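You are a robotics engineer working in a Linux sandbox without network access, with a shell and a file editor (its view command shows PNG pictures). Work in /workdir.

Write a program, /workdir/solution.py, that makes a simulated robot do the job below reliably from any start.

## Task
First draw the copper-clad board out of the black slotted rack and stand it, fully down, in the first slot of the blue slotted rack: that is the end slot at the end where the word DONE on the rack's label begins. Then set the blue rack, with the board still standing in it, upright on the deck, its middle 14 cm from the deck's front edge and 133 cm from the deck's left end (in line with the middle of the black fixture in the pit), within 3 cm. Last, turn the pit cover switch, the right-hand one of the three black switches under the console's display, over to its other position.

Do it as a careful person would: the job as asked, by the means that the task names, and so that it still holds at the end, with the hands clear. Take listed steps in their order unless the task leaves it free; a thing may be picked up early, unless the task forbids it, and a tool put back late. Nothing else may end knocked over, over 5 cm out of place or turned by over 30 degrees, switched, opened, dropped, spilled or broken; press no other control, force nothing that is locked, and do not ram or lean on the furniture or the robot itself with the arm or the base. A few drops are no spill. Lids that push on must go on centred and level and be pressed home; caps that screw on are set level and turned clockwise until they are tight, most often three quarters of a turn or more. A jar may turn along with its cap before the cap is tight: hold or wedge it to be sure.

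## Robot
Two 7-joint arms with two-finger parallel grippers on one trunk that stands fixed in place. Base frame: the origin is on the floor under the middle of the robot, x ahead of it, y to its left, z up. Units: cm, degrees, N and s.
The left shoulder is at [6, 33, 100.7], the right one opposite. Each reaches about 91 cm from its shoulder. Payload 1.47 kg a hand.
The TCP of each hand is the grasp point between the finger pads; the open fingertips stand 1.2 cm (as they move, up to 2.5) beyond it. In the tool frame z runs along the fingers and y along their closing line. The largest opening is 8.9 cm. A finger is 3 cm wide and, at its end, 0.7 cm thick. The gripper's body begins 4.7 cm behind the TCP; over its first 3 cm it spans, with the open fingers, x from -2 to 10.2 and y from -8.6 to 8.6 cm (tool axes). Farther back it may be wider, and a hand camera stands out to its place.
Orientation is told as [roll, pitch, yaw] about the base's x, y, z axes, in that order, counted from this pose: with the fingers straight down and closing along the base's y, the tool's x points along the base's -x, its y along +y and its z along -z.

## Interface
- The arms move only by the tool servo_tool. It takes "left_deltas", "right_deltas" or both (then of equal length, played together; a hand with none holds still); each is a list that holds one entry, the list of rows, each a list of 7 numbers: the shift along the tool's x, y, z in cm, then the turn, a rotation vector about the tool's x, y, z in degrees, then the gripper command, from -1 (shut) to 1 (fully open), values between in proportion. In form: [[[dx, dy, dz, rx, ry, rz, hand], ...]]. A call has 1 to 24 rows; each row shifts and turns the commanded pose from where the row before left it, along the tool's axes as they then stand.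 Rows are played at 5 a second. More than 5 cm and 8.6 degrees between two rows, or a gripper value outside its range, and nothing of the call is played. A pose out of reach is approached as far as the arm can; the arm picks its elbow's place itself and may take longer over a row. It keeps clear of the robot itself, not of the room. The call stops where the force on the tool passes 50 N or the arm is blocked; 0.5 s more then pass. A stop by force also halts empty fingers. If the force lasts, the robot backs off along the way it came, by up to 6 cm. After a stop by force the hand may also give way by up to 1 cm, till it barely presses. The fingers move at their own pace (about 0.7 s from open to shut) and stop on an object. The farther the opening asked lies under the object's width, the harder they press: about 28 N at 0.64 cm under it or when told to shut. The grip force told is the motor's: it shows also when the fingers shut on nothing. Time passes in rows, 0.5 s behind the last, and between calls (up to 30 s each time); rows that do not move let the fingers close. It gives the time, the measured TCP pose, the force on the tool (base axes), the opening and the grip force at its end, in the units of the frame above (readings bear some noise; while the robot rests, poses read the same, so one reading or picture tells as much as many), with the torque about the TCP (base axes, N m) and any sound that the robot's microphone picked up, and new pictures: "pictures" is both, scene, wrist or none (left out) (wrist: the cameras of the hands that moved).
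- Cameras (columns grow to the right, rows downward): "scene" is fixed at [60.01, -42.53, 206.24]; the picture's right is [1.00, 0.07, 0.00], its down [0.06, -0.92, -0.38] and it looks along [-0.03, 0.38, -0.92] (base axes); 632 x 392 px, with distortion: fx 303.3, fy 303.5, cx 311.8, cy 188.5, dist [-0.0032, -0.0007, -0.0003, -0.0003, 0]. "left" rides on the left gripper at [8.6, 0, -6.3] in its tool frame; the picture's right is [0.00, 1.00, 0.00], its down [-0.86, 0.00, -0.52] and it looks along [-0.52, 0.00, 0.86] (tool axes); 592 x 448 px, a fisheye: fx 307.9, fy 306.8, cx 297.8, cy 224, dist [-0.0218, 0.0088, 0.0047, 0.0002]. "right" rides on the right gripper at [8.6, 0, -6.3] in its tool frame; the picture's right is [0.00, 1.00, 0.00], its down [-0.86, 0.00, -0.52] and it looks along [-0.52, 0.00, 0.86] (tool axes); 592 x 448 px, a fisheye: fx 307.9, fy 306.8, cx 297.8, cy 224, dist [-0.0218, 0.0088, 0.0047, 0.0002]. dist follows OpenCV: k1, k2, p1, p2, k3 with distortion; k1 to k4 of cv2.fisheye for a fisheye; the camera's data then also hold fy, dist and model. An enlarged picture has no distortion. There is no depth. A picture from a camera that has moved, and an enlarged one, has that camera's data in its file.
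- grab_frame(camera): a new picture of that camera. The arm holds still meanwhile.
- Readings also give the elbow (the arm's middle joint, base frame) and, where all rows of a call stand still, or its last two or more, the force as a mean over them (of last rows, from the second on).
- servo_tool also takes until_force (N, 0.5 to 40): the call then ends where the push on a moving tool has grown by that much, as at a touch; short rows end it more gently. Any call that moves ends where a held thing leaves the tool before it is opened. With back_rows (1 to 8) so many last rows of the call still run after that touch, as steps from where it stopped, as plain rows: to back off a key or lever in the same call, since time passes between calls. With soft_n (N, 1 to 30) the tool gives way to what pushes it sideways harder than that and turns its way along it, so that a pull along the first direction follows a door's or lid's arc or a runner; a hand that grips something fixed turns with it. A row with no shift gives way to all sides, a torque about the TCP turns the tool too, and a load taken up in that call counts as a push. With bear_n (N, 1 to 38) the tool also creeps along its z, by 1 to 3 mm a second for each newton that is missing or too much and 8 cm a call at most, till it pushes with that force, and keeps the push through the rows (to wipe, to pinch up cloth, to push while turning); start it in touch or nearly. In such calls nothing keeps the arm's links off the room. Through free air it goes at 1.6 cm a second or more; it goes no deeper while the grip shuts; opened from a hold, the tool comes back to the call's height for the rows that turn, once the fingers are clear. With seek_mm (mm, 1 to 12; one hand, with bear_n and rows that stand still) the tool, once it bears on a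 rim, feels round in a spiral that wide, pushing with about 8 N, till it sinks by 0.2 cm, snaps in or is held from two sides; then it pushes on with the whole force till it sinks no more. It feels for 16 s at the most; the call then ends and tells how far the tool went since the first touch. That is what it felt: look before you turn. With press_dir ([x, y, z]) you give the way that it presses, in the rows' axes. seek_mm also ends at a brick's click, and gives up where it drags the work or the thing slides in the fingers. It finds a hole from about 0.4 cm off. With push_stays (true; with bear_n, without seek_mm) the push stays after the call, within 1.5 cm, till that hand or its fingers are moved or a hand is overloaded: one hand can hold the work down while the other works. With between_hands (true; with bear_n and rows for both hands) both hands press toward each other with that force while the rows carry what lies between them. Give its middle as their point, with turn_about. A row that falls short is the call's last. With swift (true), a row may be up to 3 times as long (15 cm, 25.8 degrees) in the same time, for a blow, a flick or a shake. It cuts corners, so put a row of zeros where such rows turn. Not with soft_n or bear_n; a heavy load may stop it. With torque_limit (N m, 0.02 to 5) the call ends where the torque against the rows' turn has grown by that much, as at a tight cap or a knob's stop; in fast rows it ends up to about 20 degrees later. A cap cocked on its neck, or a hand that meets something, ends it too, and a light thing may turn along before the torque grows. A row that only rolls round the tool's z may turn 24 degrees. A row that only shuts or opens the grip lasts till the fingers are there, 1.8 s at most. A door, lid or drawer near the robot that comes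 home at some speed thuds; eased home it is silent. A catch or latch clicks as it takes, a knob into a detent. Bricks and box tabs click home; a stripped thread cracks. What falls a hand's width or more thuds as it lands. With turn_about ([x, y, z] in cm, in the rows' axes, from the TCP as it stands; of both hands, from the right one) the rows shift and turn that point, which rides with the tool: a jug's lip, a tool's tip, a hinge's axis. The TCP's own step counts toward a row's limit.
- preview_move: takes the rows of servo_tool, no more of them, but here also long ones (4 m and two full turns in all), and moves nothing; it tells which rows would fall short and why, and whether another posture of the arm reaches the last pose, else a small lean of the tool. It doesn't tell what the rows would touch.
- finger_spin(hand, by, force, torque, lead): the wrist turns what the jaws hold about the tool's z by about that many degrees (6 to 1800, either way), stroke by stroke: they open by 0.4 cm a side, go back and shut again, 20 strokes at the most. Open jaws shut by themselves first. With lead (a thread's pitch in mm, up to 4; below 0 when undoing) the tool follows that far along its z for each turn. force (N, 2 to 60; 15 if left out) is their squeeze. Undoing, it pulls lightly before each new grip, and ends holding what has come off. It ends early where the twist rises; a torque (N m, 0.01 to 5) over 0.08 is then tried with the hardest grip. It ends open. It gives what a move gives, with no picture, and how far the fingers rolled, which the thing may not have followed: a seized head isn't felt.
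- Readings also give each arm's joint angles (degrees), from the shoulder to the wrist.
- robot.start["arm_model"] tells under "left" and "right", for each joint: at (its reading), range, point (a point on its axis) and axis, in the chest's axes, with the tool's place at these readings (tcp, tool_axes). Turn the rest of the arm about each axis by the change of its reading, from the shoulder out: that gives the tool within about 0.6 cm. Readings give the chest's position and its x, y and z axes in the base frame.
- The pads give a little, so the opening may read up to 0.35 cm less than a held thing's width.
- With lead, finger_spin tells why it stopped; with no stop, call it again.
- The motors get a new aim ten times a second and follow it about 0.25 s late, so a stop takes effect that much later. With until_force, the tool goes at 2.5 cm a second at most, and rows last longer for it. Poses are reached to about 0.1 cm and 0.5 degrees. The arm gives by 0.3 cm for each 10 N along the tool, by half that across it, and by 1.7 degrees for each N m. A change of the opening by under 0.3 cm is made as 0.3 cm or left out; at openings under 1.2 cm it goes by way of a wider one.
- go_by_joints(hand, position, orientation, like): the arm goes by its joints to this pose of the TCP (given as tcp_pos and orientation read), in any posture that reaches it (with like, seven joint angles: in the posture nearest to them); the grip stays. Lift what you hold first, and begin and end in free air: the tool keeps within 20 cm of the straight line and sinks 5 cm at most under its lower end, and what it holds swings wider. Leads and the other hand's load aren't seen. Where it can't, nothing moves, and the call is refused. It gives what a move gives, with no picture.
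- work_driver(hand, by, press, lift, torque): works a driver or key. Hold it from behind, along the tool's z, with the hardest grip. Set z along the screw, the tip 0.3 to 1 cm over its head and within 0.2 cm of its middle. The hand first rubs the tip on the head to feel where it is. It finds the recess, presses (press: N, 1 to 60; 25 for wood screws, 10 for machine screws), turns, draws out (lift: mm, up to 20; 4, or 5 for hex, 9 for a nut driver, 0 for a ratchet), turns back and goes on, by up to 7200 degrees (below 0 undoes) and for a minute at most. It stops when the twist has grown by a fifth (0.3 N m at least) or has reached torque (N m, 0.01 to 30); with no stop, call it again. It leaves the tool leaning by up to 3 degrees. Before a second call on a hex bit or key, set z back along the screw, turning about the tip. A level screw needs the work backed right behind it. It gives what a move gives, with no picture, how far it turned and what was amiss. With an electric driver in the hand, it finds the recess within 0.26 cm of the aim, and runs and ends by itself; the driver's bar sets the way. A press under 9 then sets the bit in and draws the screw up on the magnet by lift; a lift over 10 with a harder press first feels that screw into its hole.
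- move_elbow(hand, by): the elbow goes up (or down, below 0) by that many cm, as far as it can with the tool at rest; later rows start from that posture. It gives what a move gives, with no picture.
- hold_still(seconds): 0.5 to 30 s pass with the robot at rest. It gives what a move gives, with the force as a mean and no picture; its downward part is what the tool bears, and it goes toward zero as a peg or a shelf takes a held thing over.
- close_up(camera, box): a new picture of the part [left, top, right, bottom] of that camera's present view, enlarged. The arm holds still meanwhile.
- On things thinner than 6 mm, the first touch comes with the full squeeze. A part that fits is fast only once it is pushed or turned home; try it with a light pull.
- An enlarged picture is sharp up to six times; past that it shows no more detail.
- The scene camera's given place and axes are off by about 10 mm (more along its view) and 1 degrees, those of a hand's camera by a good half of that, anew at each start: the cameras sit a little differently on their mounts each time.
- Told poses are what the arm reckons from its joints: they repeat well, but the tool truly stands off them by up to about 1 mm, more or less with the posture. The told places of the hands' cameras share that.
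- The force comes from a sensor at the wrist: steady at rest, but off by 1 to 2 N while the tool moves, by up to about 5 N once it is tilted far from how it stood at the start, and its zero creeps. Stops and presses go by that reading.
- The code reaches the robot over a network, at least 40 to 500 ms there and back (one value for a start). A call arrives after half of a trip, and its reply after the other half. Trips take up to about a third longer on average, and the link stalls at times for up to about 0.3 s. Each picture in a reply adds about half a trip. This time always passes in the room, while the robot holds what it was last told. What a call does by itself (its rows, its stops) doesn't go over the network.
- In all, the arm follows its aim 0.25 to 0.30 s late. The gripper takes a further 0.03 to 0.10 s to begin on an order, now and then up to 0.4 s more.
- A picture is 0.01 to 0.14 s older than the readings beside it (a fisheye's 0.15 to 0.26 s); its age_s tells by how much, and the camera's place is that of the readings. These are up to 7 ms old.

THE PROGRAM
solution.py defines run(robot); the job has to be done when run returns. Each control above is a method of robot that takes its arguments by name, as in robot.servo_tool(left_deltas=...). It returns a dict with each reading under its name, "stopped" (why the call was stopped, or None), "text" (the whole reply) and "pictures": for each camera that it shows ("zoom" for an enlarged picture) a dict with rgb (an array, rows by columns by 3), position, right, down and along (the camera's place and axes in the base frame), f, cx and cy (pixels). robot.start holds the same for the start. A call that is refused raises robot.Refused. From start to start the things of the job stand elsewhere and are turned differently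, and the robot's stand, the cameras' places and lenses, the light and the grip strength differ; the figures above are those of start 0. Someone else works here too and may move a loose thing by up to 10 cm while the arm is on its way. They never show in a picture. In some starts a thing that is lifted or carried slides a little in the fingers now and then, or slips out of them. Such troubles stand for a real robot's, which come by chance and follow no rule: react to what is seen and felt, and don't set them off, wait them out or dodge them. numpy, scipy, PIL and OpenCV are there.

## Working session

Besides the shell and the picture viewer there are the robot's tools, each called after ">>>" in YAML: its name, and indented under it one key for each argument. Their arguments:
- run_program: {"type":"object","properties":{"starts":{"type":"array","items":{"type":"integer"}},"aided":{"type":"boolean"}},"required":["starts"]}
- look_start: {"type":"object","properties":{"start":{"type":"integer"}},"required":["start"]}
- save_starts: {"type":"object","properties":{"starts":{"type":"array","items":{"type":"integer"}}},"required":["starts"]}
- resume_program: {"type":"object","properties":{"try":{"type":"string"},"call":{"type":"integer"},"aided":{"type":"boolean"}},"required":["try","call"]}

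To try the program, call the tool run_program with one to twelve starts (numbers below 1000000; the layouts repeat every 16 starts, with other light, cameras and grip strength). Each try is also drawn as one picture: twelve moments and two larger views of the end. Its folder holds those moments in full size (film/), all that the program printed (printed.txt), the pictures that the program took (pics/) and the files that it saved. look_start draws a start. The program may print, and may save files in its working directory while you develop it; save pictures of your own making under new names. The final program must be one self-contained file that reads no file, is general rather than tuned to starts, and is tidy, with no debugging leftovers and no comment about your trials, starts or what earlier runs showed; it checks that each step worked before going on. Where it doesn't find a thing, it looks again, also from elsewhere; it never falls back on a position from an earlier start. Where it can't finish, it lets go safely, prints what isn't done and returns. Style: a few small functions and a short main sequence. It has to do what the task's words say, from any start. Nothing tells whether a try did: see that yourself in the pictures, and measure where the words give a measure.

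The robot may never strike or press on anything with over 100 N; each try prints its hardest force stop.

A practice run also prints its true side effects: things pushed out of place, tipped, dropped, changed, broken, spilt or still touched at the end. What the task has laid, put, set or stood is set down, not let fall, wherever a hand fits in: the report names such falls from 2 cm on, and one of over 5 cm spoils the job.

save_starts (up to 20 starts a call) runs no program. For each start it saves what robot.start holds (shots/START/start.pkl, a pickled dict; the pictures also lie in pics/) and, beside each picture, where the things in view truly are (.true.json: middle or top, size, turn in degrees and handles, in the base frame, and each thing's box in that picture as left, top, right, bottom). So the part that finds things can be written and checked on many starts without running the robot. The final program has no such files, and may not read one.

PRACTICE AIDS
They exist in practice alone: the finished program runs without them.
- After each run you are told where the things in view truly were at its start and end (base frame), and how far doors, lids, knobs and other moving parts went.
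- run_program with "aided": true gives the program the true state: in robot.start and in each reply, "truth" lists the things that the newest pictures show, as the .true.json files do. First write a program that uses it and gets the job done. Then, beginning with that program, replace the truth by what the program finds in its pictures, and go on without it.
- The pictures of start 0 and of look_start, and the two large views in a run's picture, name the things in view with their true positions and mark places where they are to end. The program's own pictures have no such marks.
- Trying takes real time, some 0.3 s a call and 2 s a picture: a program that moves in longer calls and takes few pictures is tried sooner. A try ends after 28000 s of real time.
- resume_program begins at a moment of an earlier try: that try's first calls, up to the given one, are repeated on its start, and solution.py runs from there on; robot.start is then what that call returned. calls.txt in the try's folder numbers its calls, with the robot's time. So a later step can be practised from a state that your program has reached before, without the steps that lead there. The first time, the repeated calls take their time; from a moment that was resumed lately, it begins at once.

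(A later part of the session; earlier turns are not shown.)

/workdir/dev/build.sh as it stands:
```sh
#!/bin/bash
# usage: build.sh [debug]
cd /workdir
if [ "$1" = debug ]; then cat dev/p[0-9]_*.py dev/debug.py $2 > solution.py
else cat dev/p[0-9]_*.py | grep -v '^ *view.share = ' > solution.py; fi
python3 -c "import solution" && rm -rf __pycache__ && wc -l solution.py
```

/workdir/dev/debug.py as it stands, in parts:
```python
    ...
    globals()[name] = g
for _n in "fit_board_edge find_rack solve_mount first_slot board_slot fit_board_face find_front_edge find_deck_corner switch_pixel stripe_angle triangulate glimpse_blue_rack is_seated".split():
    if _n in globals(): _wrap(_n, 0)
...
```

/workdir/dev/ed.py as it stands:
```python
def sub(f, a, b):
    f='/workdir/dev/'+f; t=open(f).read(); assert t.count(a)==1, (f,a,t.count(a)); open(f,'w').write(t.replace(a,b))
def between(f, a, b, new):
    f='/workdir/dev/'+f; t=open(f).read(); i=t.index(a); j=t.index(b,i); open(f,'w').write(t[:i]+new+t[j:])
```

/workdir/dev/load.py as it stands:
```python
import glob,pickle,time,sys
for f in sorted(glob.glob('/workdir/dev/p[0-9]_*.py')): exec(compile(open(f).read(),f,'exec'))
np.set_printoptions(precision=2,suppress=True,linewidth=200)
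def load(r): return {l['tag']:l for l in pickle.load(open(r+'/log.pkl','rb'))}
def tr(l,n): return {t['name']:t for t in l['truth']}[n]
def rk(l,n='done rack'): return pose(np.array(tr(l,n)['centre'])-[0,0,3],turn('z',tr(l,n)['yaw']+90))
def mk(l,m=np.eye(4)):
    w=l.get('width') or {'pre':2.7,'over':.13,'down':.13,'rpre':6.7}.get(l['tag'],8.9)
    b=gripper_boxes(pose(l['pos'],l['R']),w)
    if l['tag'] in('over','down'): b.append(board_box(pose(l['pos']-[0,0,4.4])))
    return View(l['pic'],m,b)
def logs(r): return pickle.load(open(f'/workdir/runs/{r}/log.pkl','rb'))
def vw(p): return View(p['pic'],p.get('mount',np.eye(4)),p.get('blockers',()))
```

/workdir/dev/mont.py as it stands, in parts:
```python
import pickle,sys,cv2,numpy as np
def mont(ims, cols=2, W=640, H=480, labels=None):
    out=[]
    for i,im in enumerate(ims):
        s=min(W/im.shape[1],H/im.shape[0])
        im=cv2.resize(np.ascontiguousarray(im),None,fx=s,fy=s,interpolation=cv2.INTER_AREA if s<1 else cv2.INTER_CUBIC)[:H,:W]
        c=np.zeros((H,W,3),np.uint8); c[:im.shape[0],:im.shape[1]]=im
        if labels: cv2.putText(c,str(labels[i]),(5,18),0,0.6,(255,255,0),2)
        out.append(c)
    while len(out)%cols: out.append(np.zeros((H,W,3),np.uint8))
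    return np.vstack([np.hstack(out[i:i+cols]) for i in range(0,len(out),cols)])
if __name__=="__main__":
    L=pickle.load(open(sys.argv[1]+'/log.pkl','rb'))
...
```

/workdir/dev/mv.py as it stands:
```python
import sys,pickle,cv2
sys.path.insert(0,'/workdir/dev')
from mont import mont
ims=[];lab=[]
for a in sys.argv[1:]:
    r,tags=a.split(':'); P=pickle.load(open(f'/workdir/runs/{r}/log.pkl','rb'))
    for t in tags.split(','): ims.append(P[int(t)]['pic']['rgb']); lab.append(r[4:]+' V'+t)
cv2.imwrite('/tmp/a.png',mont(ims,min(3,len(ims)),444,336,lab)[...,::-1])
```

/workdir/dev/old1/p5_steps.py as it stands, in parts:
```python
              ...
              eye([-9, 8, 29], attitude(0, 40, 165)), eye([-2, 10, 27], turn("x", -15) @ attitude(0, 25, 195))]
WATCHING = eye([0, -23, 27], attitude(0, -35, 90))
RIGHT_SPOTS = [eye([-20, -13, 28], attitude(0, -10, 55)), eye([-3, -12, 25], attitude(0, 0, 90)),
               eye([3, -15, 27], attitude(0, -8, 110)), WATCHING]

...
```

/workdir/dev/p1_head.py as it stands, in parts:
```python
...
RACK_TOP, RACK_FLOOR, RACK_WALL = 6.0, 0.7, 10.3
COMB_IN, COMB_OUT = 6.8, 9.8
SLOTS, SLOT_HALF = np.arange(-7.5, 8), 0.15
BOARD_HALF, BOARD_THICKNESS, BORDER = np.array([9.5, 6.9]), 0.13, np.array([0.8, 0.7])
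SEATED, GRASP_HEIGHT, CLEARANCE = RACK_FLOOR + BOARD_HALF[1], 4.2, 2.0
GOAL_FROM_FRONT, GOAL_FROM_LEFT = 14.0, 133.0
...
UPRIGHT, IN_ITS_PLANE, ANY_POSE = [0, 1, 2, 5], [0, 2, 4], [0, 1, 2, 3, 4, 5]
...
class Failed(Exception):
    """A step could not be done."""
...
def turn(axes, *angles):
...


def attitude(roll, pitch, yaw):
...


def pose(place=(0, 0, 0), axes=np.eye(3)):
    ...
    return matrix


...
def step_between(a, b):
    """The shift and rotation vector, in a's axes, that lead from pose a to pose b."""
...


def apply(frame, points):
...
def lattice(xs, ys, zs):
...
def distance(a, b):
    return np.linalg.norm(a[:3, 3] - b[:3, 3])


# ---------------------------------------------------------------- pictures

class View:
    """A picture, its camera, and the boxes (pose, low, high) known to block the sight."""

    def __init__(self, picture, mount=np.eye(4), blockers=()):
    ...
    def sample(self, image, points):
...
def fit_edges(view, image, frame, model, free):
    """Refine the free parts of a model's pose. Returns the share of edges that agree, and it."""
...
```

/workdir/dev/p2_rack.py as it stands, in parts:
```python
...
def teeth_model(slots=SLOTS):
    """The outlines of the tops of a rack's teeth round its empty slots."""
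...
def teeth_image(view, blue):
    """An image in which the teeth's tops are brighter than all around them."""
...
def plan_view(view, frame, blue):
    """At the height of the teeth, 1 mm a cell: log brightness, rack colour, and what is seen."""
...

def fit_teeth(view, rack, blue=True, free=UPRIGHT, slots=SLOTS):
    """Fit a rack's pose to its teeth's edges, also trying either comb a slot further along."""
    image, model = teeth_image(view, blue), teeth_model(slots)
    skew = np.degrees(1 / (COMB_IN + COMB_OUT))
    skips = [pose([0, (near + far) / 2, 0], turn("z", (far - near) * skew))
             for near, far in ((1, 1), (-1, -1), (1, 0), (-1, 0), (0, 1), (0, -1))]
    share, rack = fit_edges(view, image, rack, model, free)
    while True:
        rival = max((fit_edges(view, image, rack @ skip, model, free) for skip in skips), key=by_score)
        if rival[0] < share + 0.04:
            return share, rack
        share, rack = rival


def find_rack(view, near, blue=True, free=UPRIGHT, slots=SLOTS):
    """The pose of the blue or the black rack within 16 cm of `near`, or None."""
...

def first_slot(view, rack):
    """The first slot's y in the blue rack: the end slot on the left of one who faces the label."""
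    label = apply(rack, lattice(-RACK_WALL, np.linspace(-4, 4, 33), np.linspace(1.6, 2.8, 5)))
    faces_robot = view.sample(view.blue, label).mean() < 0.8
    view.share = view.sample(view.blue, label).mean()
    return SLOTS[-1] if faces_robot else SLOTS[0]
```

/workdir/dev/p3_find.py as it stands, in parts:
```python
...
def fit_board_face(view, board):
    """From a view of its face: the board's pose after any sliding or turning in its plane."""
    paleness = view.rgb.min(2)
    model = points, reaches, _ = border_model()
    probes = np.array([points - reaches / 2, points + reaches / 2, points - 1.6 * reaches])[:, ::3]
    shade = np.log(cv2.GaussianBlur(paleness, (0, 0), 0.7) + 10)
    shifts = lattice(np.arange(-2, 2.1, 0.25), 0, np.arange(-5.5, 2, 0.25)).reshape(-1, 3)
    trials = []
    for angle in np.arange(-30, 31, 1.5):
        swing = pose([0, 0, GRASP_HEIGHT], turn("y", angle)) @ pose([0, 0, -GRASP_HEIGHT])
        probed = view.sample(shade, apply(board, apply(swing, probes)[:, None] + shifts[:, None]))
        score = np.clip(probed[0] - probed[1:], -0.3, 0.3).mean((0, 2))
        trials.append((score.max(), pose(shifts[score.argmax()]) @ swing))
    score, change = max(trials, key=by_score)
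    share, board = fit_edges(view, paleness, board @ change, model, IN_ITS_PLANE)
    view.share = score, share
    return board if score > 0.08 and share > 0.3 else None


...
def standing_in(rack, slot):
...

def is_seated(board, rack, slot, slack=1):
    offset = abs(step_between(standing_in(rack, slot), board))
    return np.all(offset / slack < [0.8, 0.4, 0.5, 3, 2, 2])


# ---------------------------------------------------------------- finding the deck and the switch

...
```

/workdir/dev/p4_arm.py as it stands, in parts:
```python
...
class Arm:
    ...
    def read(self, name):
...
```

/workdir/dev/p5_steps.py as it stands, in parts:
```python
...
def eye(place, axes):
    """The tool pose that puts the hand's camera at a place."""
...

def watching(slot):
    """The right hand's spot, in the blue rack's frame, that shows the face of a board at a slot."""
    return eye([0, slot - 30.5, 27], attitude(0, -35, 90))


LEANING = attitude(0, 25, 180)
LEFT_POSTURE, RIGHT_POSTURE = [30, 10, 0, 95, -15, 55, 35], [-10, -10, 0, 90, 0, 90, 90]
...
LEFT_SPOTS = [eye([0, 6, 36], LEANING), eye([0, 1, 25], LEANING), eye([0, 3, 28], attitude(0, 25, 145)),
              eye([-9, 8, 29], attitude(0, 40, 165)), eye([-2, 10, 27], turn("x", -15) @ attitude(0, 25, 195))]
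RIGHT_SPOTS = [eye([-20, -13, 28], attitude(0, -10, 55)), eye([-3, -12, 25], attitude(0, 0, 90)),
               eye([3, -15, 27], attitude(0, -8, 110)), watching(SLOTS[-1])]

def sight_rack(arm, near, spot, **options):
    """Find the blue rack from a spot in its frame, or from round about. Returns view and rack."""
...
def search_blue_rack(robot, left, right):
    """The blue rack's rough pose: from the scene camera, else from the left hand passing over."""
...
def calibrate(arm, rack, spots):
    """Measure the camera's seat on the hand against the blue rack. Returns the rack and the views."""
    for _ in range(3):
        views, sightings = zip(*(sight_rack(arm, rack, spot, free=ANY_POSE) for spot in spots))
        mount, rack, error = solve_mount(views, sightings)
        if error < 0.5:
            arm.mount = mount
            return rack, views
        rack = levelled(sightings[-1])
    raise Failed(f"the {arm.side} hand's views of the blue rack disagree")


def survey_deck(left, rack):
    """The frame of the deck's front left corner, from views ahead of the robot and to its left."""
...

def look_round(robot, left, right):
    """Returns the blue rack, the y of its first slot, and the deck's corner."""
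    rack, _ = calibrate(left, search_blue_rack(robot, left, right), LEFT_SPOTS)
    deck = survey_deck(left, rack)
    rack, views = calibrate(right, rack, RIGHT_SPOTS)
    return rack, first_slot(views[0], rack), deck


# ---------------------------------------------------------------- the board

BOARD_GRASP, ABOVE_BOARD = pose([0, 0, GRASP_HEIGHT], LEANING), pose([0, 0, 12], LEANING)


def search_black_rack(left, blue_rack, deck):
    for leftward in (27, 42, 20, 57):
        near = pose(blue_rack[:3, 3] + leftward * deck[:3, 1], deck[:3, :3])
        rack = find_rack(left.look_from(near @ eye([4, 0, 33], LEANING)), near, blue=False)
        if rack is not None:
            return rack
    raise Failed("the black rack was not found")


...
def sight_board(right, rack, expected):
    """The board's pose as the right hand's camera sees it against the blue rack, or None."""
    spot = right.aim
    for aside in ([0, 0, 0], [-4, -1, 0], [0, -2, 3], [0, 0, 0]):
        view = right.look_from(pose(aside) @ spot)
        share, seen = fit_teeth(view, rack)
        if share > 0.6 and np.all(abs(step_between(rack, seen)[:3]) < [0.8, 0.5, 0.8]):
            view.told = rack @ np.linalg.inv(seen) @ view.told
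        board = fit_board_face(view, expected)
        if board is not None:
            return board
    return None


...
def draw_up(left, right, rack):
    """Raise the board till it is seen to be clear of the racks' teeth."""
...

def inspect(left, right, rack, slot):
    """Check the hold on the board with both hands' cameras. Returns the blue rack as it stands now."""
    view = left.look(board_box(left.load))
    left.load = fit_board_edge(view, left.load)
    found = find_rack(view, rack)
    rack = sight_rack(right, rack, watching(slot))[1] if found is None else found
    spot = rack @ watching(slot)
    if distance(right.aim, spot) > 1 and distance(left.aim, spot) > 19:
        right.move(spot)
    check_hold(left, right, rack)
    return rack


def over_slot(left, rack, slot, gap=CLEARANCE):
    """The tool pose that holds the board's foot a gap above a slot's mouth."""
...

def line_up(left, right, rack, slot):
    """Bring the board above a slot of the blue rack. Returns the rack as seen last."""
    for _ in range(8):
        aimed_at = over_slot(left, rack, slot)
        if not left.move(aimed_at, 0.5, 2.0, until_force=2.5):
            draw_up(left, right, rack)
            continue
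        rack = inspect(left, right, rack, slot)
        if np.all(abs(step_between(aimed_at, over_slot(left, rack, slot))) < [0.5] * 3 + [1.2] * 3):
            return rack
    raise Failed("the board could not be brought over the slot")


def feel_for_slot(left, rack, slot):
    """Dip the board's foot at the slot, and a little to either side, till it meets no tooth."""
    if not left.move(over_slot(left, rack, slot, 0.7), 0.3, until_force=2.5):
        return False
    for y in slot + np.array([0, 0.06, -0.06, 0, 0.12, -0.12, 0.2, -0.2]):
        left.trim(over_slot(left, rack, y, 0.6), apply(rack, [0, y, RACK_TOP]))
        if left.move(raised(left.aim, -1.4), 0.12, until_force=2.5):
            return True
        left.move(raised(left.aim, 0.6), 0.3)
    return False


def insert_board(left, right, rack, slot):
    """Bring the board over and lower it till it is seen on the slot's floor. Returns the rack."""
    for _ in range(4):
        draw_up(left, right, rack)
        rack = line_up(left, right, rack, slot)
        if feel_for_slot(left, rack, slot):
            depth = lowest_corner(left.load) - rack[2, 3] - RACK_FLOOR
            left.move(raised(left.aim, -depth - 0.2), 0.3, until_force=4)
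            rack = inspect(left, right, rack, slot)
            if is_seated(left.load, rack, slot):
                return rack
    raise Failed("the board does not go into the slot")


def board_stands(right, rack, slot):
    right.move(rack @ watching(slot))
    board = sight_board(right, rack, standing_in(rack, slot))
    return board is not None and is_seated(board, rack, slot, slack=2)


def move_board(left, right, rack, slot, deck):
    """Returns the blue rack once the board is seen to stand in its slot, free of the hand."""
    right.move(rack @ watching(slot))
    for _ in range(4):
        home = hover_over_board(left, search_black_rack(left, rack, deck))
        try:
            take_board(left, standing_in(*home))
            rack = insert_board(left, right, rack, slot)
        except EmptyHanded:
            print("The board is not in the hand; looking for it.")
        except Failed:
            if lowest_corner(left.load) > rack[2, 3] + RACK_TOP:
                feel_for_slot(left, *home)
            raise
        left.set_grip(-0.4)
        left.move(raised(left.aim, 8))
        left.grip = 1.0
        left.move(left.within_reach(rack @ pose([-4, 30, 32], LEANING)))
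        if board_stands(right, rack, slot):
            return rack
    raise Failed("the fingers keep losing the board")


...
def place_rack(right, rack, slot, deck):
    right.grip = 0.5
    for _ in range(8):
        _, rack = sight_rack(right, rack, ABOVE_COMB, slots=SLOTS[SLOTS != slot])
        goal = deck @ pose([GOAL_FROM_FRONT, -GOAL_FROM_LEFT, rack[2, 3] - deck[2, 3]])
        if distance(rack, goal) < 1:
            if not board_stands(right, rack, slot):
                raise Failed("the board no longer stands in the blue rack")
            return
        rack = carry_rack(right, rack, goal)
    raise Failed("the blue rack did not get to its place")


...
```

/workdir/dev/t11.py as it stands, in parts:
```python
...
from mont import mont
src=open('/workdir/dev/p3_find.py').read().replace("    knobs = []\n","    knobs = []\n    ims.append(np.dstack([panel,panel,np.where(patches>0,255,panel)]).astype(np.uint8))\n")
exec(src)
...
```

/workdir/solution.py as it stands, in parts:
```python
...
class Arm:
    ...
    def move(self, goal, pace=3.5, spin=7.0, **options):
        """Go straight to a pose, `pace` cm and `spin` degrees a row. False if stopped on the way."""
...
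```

```bash
cd /workdir && cat > dev/t22.py <<'E'
exec(open('/workdir/dev/load.py').read())
import re
for r in sorted(sum((glob.glob(f'/workdir/runs/{a}*') for a in sys.argv[1:]),[])):
    P=logs(r.split('/')[-1]); t=open(r+'/full.txt').read(); out=[]
    for n in re.findall(r'> board_stands.*?fit_board_face V(\d+)',t,re.S):
        p=P[int(n)]; v=vw(p); rack=p['calls'][-1][1][0]@pose([0,-7.5,-SEATED])
        for sl in (SLOTS,SLOTS[:-1]):
            f=find_rack(v,rack,slots=sl); out.append('%.2f %s'%(v.share,None if f is None else '%+.2f'%step_between(rack,f)[1]))
        out.append('|')
    for n in re.findall(r'find_rack V(\d+)',t.split('> place_rack')[1]) if '> place_rack' in t else []:
        p=P[int(n)]; v=vw(p); rack=p['calls'][-1][1][0]
        for sl in (SLOTS,SLOTS[:-1]):
            f=find_rack(v,rack,slots=sl); out.append('%.2f %s'%(v.share,None if f is None else '%+.2f'%step_between(rack,f)[1]))
        out.append('#')
    print(r[-3:],*out)
E
python3 dev/t22.py 013
```

```text
208 0.95 -0.89 0.98 +0.11 | 0.95 -0.97 0.98 +0.03 | 0.95 +0.02 0.98 +0.02 # 0.95 -0.88 0.99 +0.13 #
209 0.96 -0.92 0.99 +0.08 | 0.97 -0.96 1.00 +0.04 | 0.93 -0.95 0.97 +0.05 # 0.96 -0.81 0.98 +0.19 #
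210 0.96 -0.98 0.99 +0.02 | 0.97 -0.99 1.00 +0.01 | 0.94 -0.99 0.96 +0.01 # 0.95 -1.27 0.98 -0.27 #
211 0.95 -0.96 0.98 +0.04 | 0.96 -0.96 0.99 +0.04 | 0.95 -1.02 0.98 -0.02 # 0.96 -0.93 0.99 +0.07 #
212 0.96 -0.98 0.99 +0.02 | 0.96 -1.03 0.99 -0.03 | 0.95 -0.93 0.97 +0.07 # 0.94 -0.90 0.97 +0.11 #
213 0.96 -0.74 0.99 +0.26 |
214 0.92 -0.98 0.96 +0.02 | 0.92 -0.94 0.94 +0.05 | 0.92 -1.05 0.95 -0.05 # 0.94 -1.23 0.96 -0.23 #
215 0.91 -0.93 0.94 +0.07 | 0.92 -1.05 0.95 -0.05 | 0.95 -0.91 0.98 +0.09 # 0.96 -1.09 0.99 -0.08 #
216 0.95 -1.05 0.98 -0.05 | 0.96 -0.98 0.99 +0.01 | 0.96 -0.13 0.99 -0.12 # 0.96 -1.19 0.99 -0.19 #
217 0.90 -0.88 0.93 +0.12 | 0.92 -1.03 0.95 -0.03 | 0.93 -0.88 0.96 +0.12 # 0.93 -1.00 0.96 -0.00 #
218 0.91 -0.83 0.94 +0.17 | 0.92 -0.96 0.94 +0.04 | 0.94 -0.88 0.96 +0.12 # 0.95 -0.88 0.97 +0.13 #
219 0.92 -1.06 0.95 -0.06 | 0.94 -0.97 0.97 +0.03 | 0.93 -1.12 0.96 -0.12 # 0.90 -0.72 0.93 +0.29 #
```

```bash
cd /workdir && cat > dev/t23.py <<'E'
exec(open('/workdir/dev/load.py').read())
import re
from multiprocessing import Pool
def margins(view, frame, slots):
    shade, colour, seen = plan_view(view, frame, True)
    shade = ndimage.gaussian_filter(shade, (1.5, 0.7))
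    groove = np.minimum(np.roll(shade, 5, 1), np.roll(shade, -5, 1)) - shade
    groove = np.float32((np.clip(groove / 0.15, 0, 1) * colour - 0.3) * seen)
    colour = np.float32((colour - 0.5) * seen)
    cells = np.arange(-115, 116) / 10
    x, y, _ = lattice(cells, cells, 0)[:, :, 0].transpose(2, 0, 1)
    combs = np.float32((abs(x) > COMB_IN) & (abs(x) < COMB_OUT) & (abs(y - slots.mean()) < len(slots) / 2))
    s = cv2.filter2D(groove, -1, combs * np.maximum(-np.cos(2 * np.pi * y), 0)) + 0.2 * cv2.filter2D(colour, -1, combs)
    b=[s[245:256,247+k:254+k].max() for k in (-20,-10,0,10,20)]
    sh=[fit_edges(view,teeth_image(view,True),frame@pose([0,k,0]),teeth_model(slots),UPRIGHT)[0] for k in(-1,0,1)]
    return '%s%s'%((b[2]-np.array(b)[[1,3]]).astype(int),(100*(sh[1]-np.array(sh)[[0,2]])).round().astype(int))
def one(r):
    P=logs(r.split('/')[-1]); t=open(r+'/full.txt').read(); out=[]
    for n,ps in re.findall(r'fit_board_edge V\d+.*\n.*find_rack V(\d+) -> P\[(.*?)\]',t)[:2]:
        q=np.array(ps.split(),float); rack=pose(q[:3],turn('z',q[5])); out.append('L'+margins(vw(P[int(n)]),rack,SLOTS))
        if len(out)==1:
            v=vw(P[int(n)+1]); out.append('R'+margins(v,fit_teeth(v,rack)[1],SLOTS))
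    for n in re.findall(r'> board_stands.*?fit_board_face V(\d+)',t,re.S)[:1]:
        p=P[int(n)]; v=vw(p); rack=p['calls'][-1][1][0]@pose([0,-7.5,-SEATED]); out.append('S'+margins(v,fit_teeth(v,rack)[1],SLOTS[:-1]))
    return ' '.join([r[-3:],*out])
if __name__=='__main__':
    for l in Pool(4).map(one,sorted(sum((glob.glob(f'/workdir/runs/{a}*') for a in sys.argv[1:]),[]))): print(l)
E
python3 dev/t23.py 013 014_start30[569] 014_start31[14]; python3 dev/mv.py 013_start208:16,17,20 013_start213:16,17,20
```

```text
208 L[ 94 192][6 2] R[153 252][3 3] L[ 87 185][5 3] S[125 200][2 3]
209 L[ 54 228][5 2] R[152 267][3 3] L[ 67 222][6 5] S[153 214][3 3]
210 L[ 88 215][3 4] R[155 267][3 3] L[ 71 188][4 1] S[142 203][3 3]
211 L[ 84 158][5 3] R[150 226][2 2] L[ 88 213][6 6] S[151 215][2 3]
212 L[120 171][2 0] R[157 267][3 3] L[119 167][3 0] S[146 203][3 3]
213 L[113 180][2 0] R[162 238][3 3] L[ 80 214][5 3] S[ 183 -163][ 6 -3]
214 L[ 85 198][4 2] R[119 240][1 2] L[ 82 214][5 2] S[116 208][1 3]
215 L[ 75 187][4 1] R[149 237][1 3] L[ 77 229][5 3] S[ 69 215][1 3]
216 L[ 97 174][4 1] R[160 258][3 3] L[ 97 211][5 2] S[155 203][3 3]
217 L[ 75 185][3 0] R[115 248][0 3] L[ 76 187][4 0] S[ 43 212][1 3]
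218 L[136 182][3 0] R[143 263][1 2] L[ 86 184][5 1] S[117 214][1 3]
219 L[ 83 188][3 3] R[140 253][2 2] L[ 67 206][5 5] S[118 215][1 3]
305 L[ 73 183][4 0] R[165 255][3 3] L[ 82 227][5 5] S[161  11][3 0]
306 L[153 203][5 1] R[168 249][3 3] L[126 209][4 2] S[158 204][3 3]
309 L[ 74 219][4 2] R[162 226][3 2] L[ 75 223][6 4] S[149 211][1 3]
311 L[168 179][2 0] R[157 261][2 2] L[ 91 213][4 3] S[163  24][3 2]
314 L[110 247][4 4] R[133 275][2 3] L[163 183][3 0] S[116 213][3 3]
```

View /tmp/a.png

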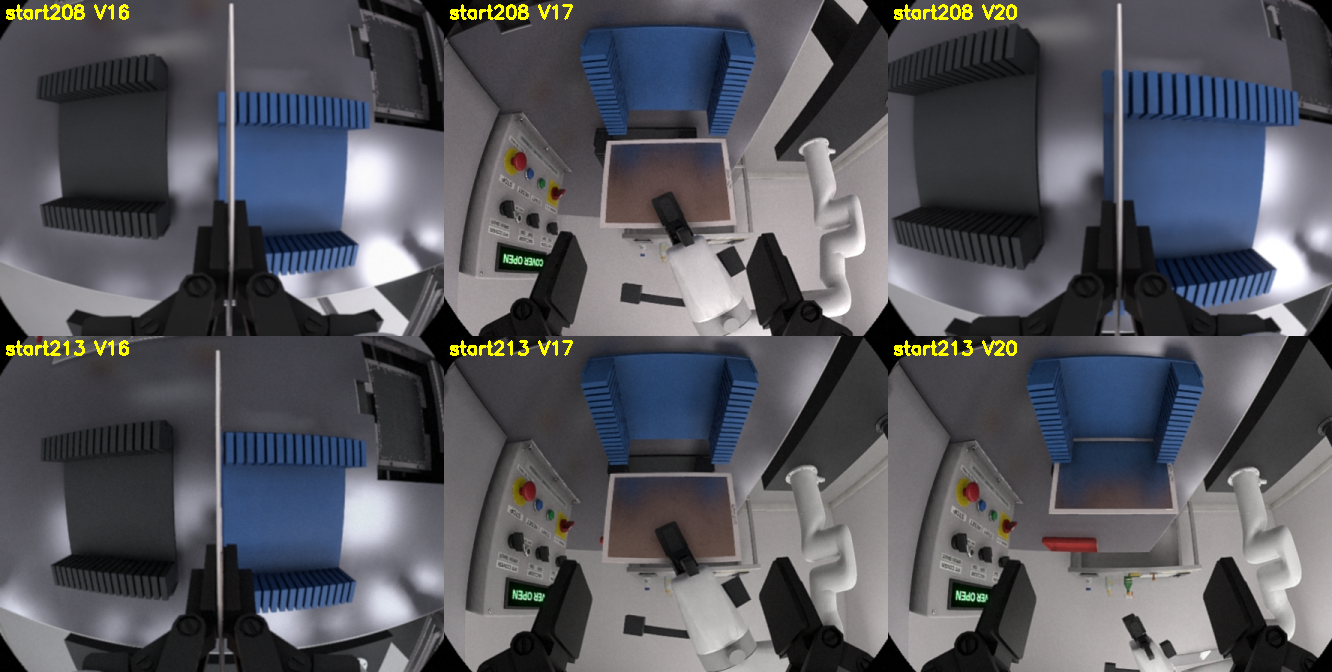

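```bash
cd /workdir/dev && python3 - <<'E'
from ed import *
sub('p1_head.py','''SLOTS, SLOT_HALF = np.arange(-7.5, 8), 0.15
''','''SLOTS, SLOT_HALF = np.arange(-7.5, 8), 0.15
FIRST_SLOT, OTHER_SLOTS = SLOTS[-1], SLOTS[:-1]  # with the label toward the robot, DONE begins at the left
''')
between('p2_rack.py','def first_slot','    return SLOTS[-1] if','''def label_shows(view, rack):
    """Whether the blue rack's pale label is on the side that faces the robot."""
    label = apply(rack, lattice(-RACK_WALL, np.linspace(-4, 4, 33), np.linspace(1.6, 2.8, 5)))
    view.share = view.sample(view.blue, label).mean()
''')
sub('p2_rack.py','    return SLOTS[-1] if faces_robot else SLOTS[0]','    return view.sample(view.blue, label).mean() < 0.8')
sub('p2_rack.py','def fit_teeth(view, rack, blue=True, free=UPRIGHT, slots=SLOTS):','def fit_teeth(view, rack, blue, free, slots):')
sub('p3_find.py','''def is_seated(board, rack, slot, slack=1):
    offset = abs(step_between(standing_in(rack, slot), board))''','''def in_first_slot(board, rack, slack=1):
    offset = abs(step_between(standing_in(rack, FIRST_SLOT), board))''')
between('p5_steps.py','def watching','LEANING = ','')
sub('p5_steps.py','RIGHT_SPOTS = [','WATCHING = eye([0, -23, 27], attitude(0, -35, 90))\nRIGHT_SPOTS = [')
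sub('p5_steps.py','watching(SLOTS[-1])]','WATCHING]')
between('p5_steps.py','def look_round','# ---------------------------------------------------------------- the board','''def look_round(robot, left, right):
    """Returns the blue rack's pose and the frame of the deck's corner."""
    rack = calibrate(left, search_blue_rack(robot, left, right), LEFT_SPOTS)
    deck = survey_deck(left, rack)
    if not any(label_shows(*sight_rack(right, rack, pose([-back, 0, 0]) @ RIGHT_SPOTS[0], free=ANY_POSE))
               for back in (0, 5)):
        raise Failed("the blue rack's label does not face the robot")
    return calibrate(right, rack, RIGHT_SPOTS), deck


''')
sub('p5_steps.py','against the blue rack. Returns the rack and the views."""','against the blue rack. Returns the rack\'s pose."""')
sub('p5_steps.py','            return rack, views\n','            return rack\n')
sub('p5_steps.py','fit_teeth(view, rack)','fit_edges(view, teeth_image(view, True), rack, teeth_model(OTHER_SLOTS), UPRIGHT)')
sub('p5_steps.py','np.all(abs(step_between(rack, seen)[:3]) < [0.8, 0.5, 0.8])','np.all(abs(step_between(rack, seen)) < [0.8, 0.5, 0.8, 2, 2, 2])')
t=open('p5_steps.py').read()
for a,b in [('watching(slot)','WATCHING'),('inspect(left, right, rack, slot)','inspect(left, right, rack)'),('line_up(left, right, rack, slot)','line_up(left, right, rack)'),
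 ('insert_board(left, right, rack, slot)','insert_board(left, right, rack)'),('board_stands(right, rack, slot)','board_stands(right, rack)'),
 ('rack, slot, deck','rack, deck'),('SLOTS[SLOTS != slot]','OTHER_SLOTS'),('is_seated(left.load, rack, slot)','in_first_slot(left.load, rack)'),
 ('is_seated(board, rack, slot, slack=2)','in_first_slot(board, rack, slack=2)'),('sight_board(right, rack, standing_in(rack, slot))','sight_board(right, rack, standing_in(rack, FIRST_SLOT))'),
 ('if feel_for_slot(left, rack, slot):','if feel_for_slot(left, rack, FIRST_SLOT):')]:
    assert a in t,a; t=t.replace(a,b)
open('p5_steps.py','w').write(t)
between('p5_steps.py','def line_up','def feel_for_slot','''def line_up(left, right, rack):
    """Bring the board above the blue rack's first slot. Returns the rack as seen last."""
    for _ in range(8):
        if not left.move(over_slot(left, rack, FIRST_SLOT), 0.5, 2.0, until_force=2.5):
            draw_up(left, right, rack)
            continue
        rack = inspect(left, right, rack)
        if is_near(left.aim, over_slot(left, rack, FIRST_SLOT), 0.5, 1.2):
            return rack
    raise Failed("the board could not be brought over the slot")


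''')
sub('p5_steps.py','np.all(abs(step_between(rack, seen)) < [0.8, 0.5, 0.8, 2, 2, 2])','is_near(rack, seen, [0.8, 0.5, 0.8], 2)')
between('p3_find.py','def in_first_slot','# ---------------------------------------------------------------- finding the deck','')
sub('p5_steps.py','in_first_slot(left.load, rack)','is_near(standing_in(rack, FIRST_SLOT), left.load, [0.8, 0.4, 0.5], 2.5)')
sub('p5_steps.py','in_first_slot(board, rack, slack=2)','is_near(standing_in(rack, FIRST_SLOT), board, 1.0, 4)')
sub('p1_head.py','''    return np.linalg.norm(a[:3, 3] - b[:3, 3])

''','''    return np.linalg.norm(a[:3, 3] - b[:3, 3])


def is_near(a, b, shift, angle):
    offset = abs(step_between(a, b))
    return np.all(offset[:3] < shift) and np.all(offset[3:] < angle)

''')
sub('debug.py','first_slot board_slot','label_shows board_slot')
E
./build.sh debug; python3 -m pyflakes ../solution.py 2>&1 | head; sed -n 1,90p p5_steps.py
```

```text
1018 solution.py
python3.13: No module named pyflakes
# ---------------------------------------------------------------- looking round

def eye(place, axes):
    """The tool pose that puts the hand's camera at a place."""
    return pose(place - axes @ HAND_CAMERA, axes)


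LEANING = attitude(0, 25, 180)
LEFT_POSTURE, RIGHT_POSTURE = [30, 10, 0, 95, -15, 55, 35], [-10, -10, 0, 90, 0, 90, 90]
LEFT_READY, RIGHT_READY = pose([42, 15, 122], LEANING), pose([40, -40, 118], attitude(0, -10, 90))
LEFT_SPOTS = [eye([0, 6, 36], LEANING), eye([0, 1, 25], LEANING), eye([0, 3, 28], attitude(0, 25, 145)),
              eye([-9, 8, 29], attitude(0, 40, 165)), eye([-2, 10, 27], turn("x", -15) @ attitude(0, 25, 195))]
WATCHING = eye([0, -23, 27], attitude(0, -35, 90))
RIGHT_SPOTS = [eye([-20, -13, 28], attitude(0, -10, 55)), eye([-3, -12, 25], attitude(0, 0, 90)),
               eye([3, -15, 27], attitude(0, -8, 110)), WATCHING]


def sight_rack(arm, near, spot, **options):
    """Find the blue rack from a spot in its frame, or from round about. Returns view and rack."""
    for aside in ([0, 0, 0], [-2, 0, 5], [-2, 7, 5], [-2, -7, 5]):
        view = arm.look_from(levelled(near) @ pose(aside) @ spot)
        rack = find_rack(view, near, **options)
        if rack is not None:
            return view, rack
    raise Failed("the blue rack is not where it was seen")


def search_blue_rack(robot, left, right):
    """The blue rack's rough pose: from the scene camera, else from the left hand passing over."""
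    right.swing(RIGHT_READY, RIGHT_POSTURE)
    left.swing(LEFT_READY, LEFT_POSTURE)
    rack = glimpse_blue_rack(robot)
    for y in (-5, 15, -20, 40):
        if rack is not None:
            break
        view = left.look_from(eye([55, y, 124], LEANING))
        rack = find_rack(view, pose(view.camera[:3, 3] - [0, 0, 38]), free=ANY_POSE)
    if rack is None:
        raise Failed("the blue rack was not found")
    return levelled(sight_rack(left, rack, LEFT_SPOTS[0], free=ANY_POSE)[1])


def calibrate(arm, rack, spots):
    """Measure the camera's seat on the hand against the blue rack. Returns the rack's pose."""
    for _ in range(3):
        views, sightings = zip(*(sight_rack(arm, rack, spot, free=ANY_POSE) for spot in spots))
        mount, rack, error = solve_mount(views, sightings)
        if error < 0.5:
            arm.mount = mount
            return rack
        rack = levelled(sightings[-1])
    raise Failed(f"the {arm.side} hand's views of the blue rack disagree")


def survey_deck(left, rack):
    """The frame of the deck's front left corner, from views ahead of the robot and to its left."""
    for back, ys in ((15, (5, 72)), (19, (12, 84)), (11, (0, 58)), (23, (18, 76))):
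        views = []
        for y in ys:
            left.swing(left.within_reach(pose([rack[0, 3] - back, y, rack[2, 3] + 32], LEANING)), LEFT_POSTURE)
            views.append(left.look_from(left.aim))
        front = find_front_edge(views, rack[2, 3])
        corner = None if front is None else find_deck_corner(views[-1], front)
        if corner is not None:
            left.swing(LEFT_READY, LEFT_POSTURE)
            return corner
    raise Failed("the deck's front left corner was not found")


def look_round(robot, left, right):
    """Returns the blue rack's pose and the frame of the deck's corner."""
    rack = calibrate(left, search_blue_rack(robot, left, right), LEFT_SPOTS)
    deck = survey_deck(left, rack)
    if not any(label_shows(*sight_rack(right, rack, pose([-back, 0, 0]) @ RIGHT_SPOTS[0], free=ANY_POSE))
               for back in (0, 5)):
        raise Failed("the blue rack's label does not face the robot")
    return calibrate(right, rack, RIGHT_SPOTS), deck


# ---------------------------------------------------------------- the board

BOARD_GRASP, ABOVE_BOARD = pose([0, 0, GRASP_HEIGHT], LEANING), pose([0, 0, 12], LEANING)


def search_black_rack(left, blue_rack, deck):
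    for leftward in (27, 42, 20, 57):
        near = pose(blue_rack[:3, 3] + leftward * deck[:3, 1], deck[:3, :3])
        rack = find_rack(left.look_from(near @ eye([4, 0, 33], LEANING)), near, blue=False)
        if rack is not None:
            return rack
```

```bash
cd /workdir/dev && python3 - <<'E'
from ed import *
sub('p5_steps.py','''        if error < 0.5:
            arm.mount''','''        if error < 0.8:
            arm.mount''')
sub('p3_find.py','score > 0.08 and share > 0.3','score > 0.09 and share > 0.35')
E
./build.sh debug
```

```text
1018 solution.py
```

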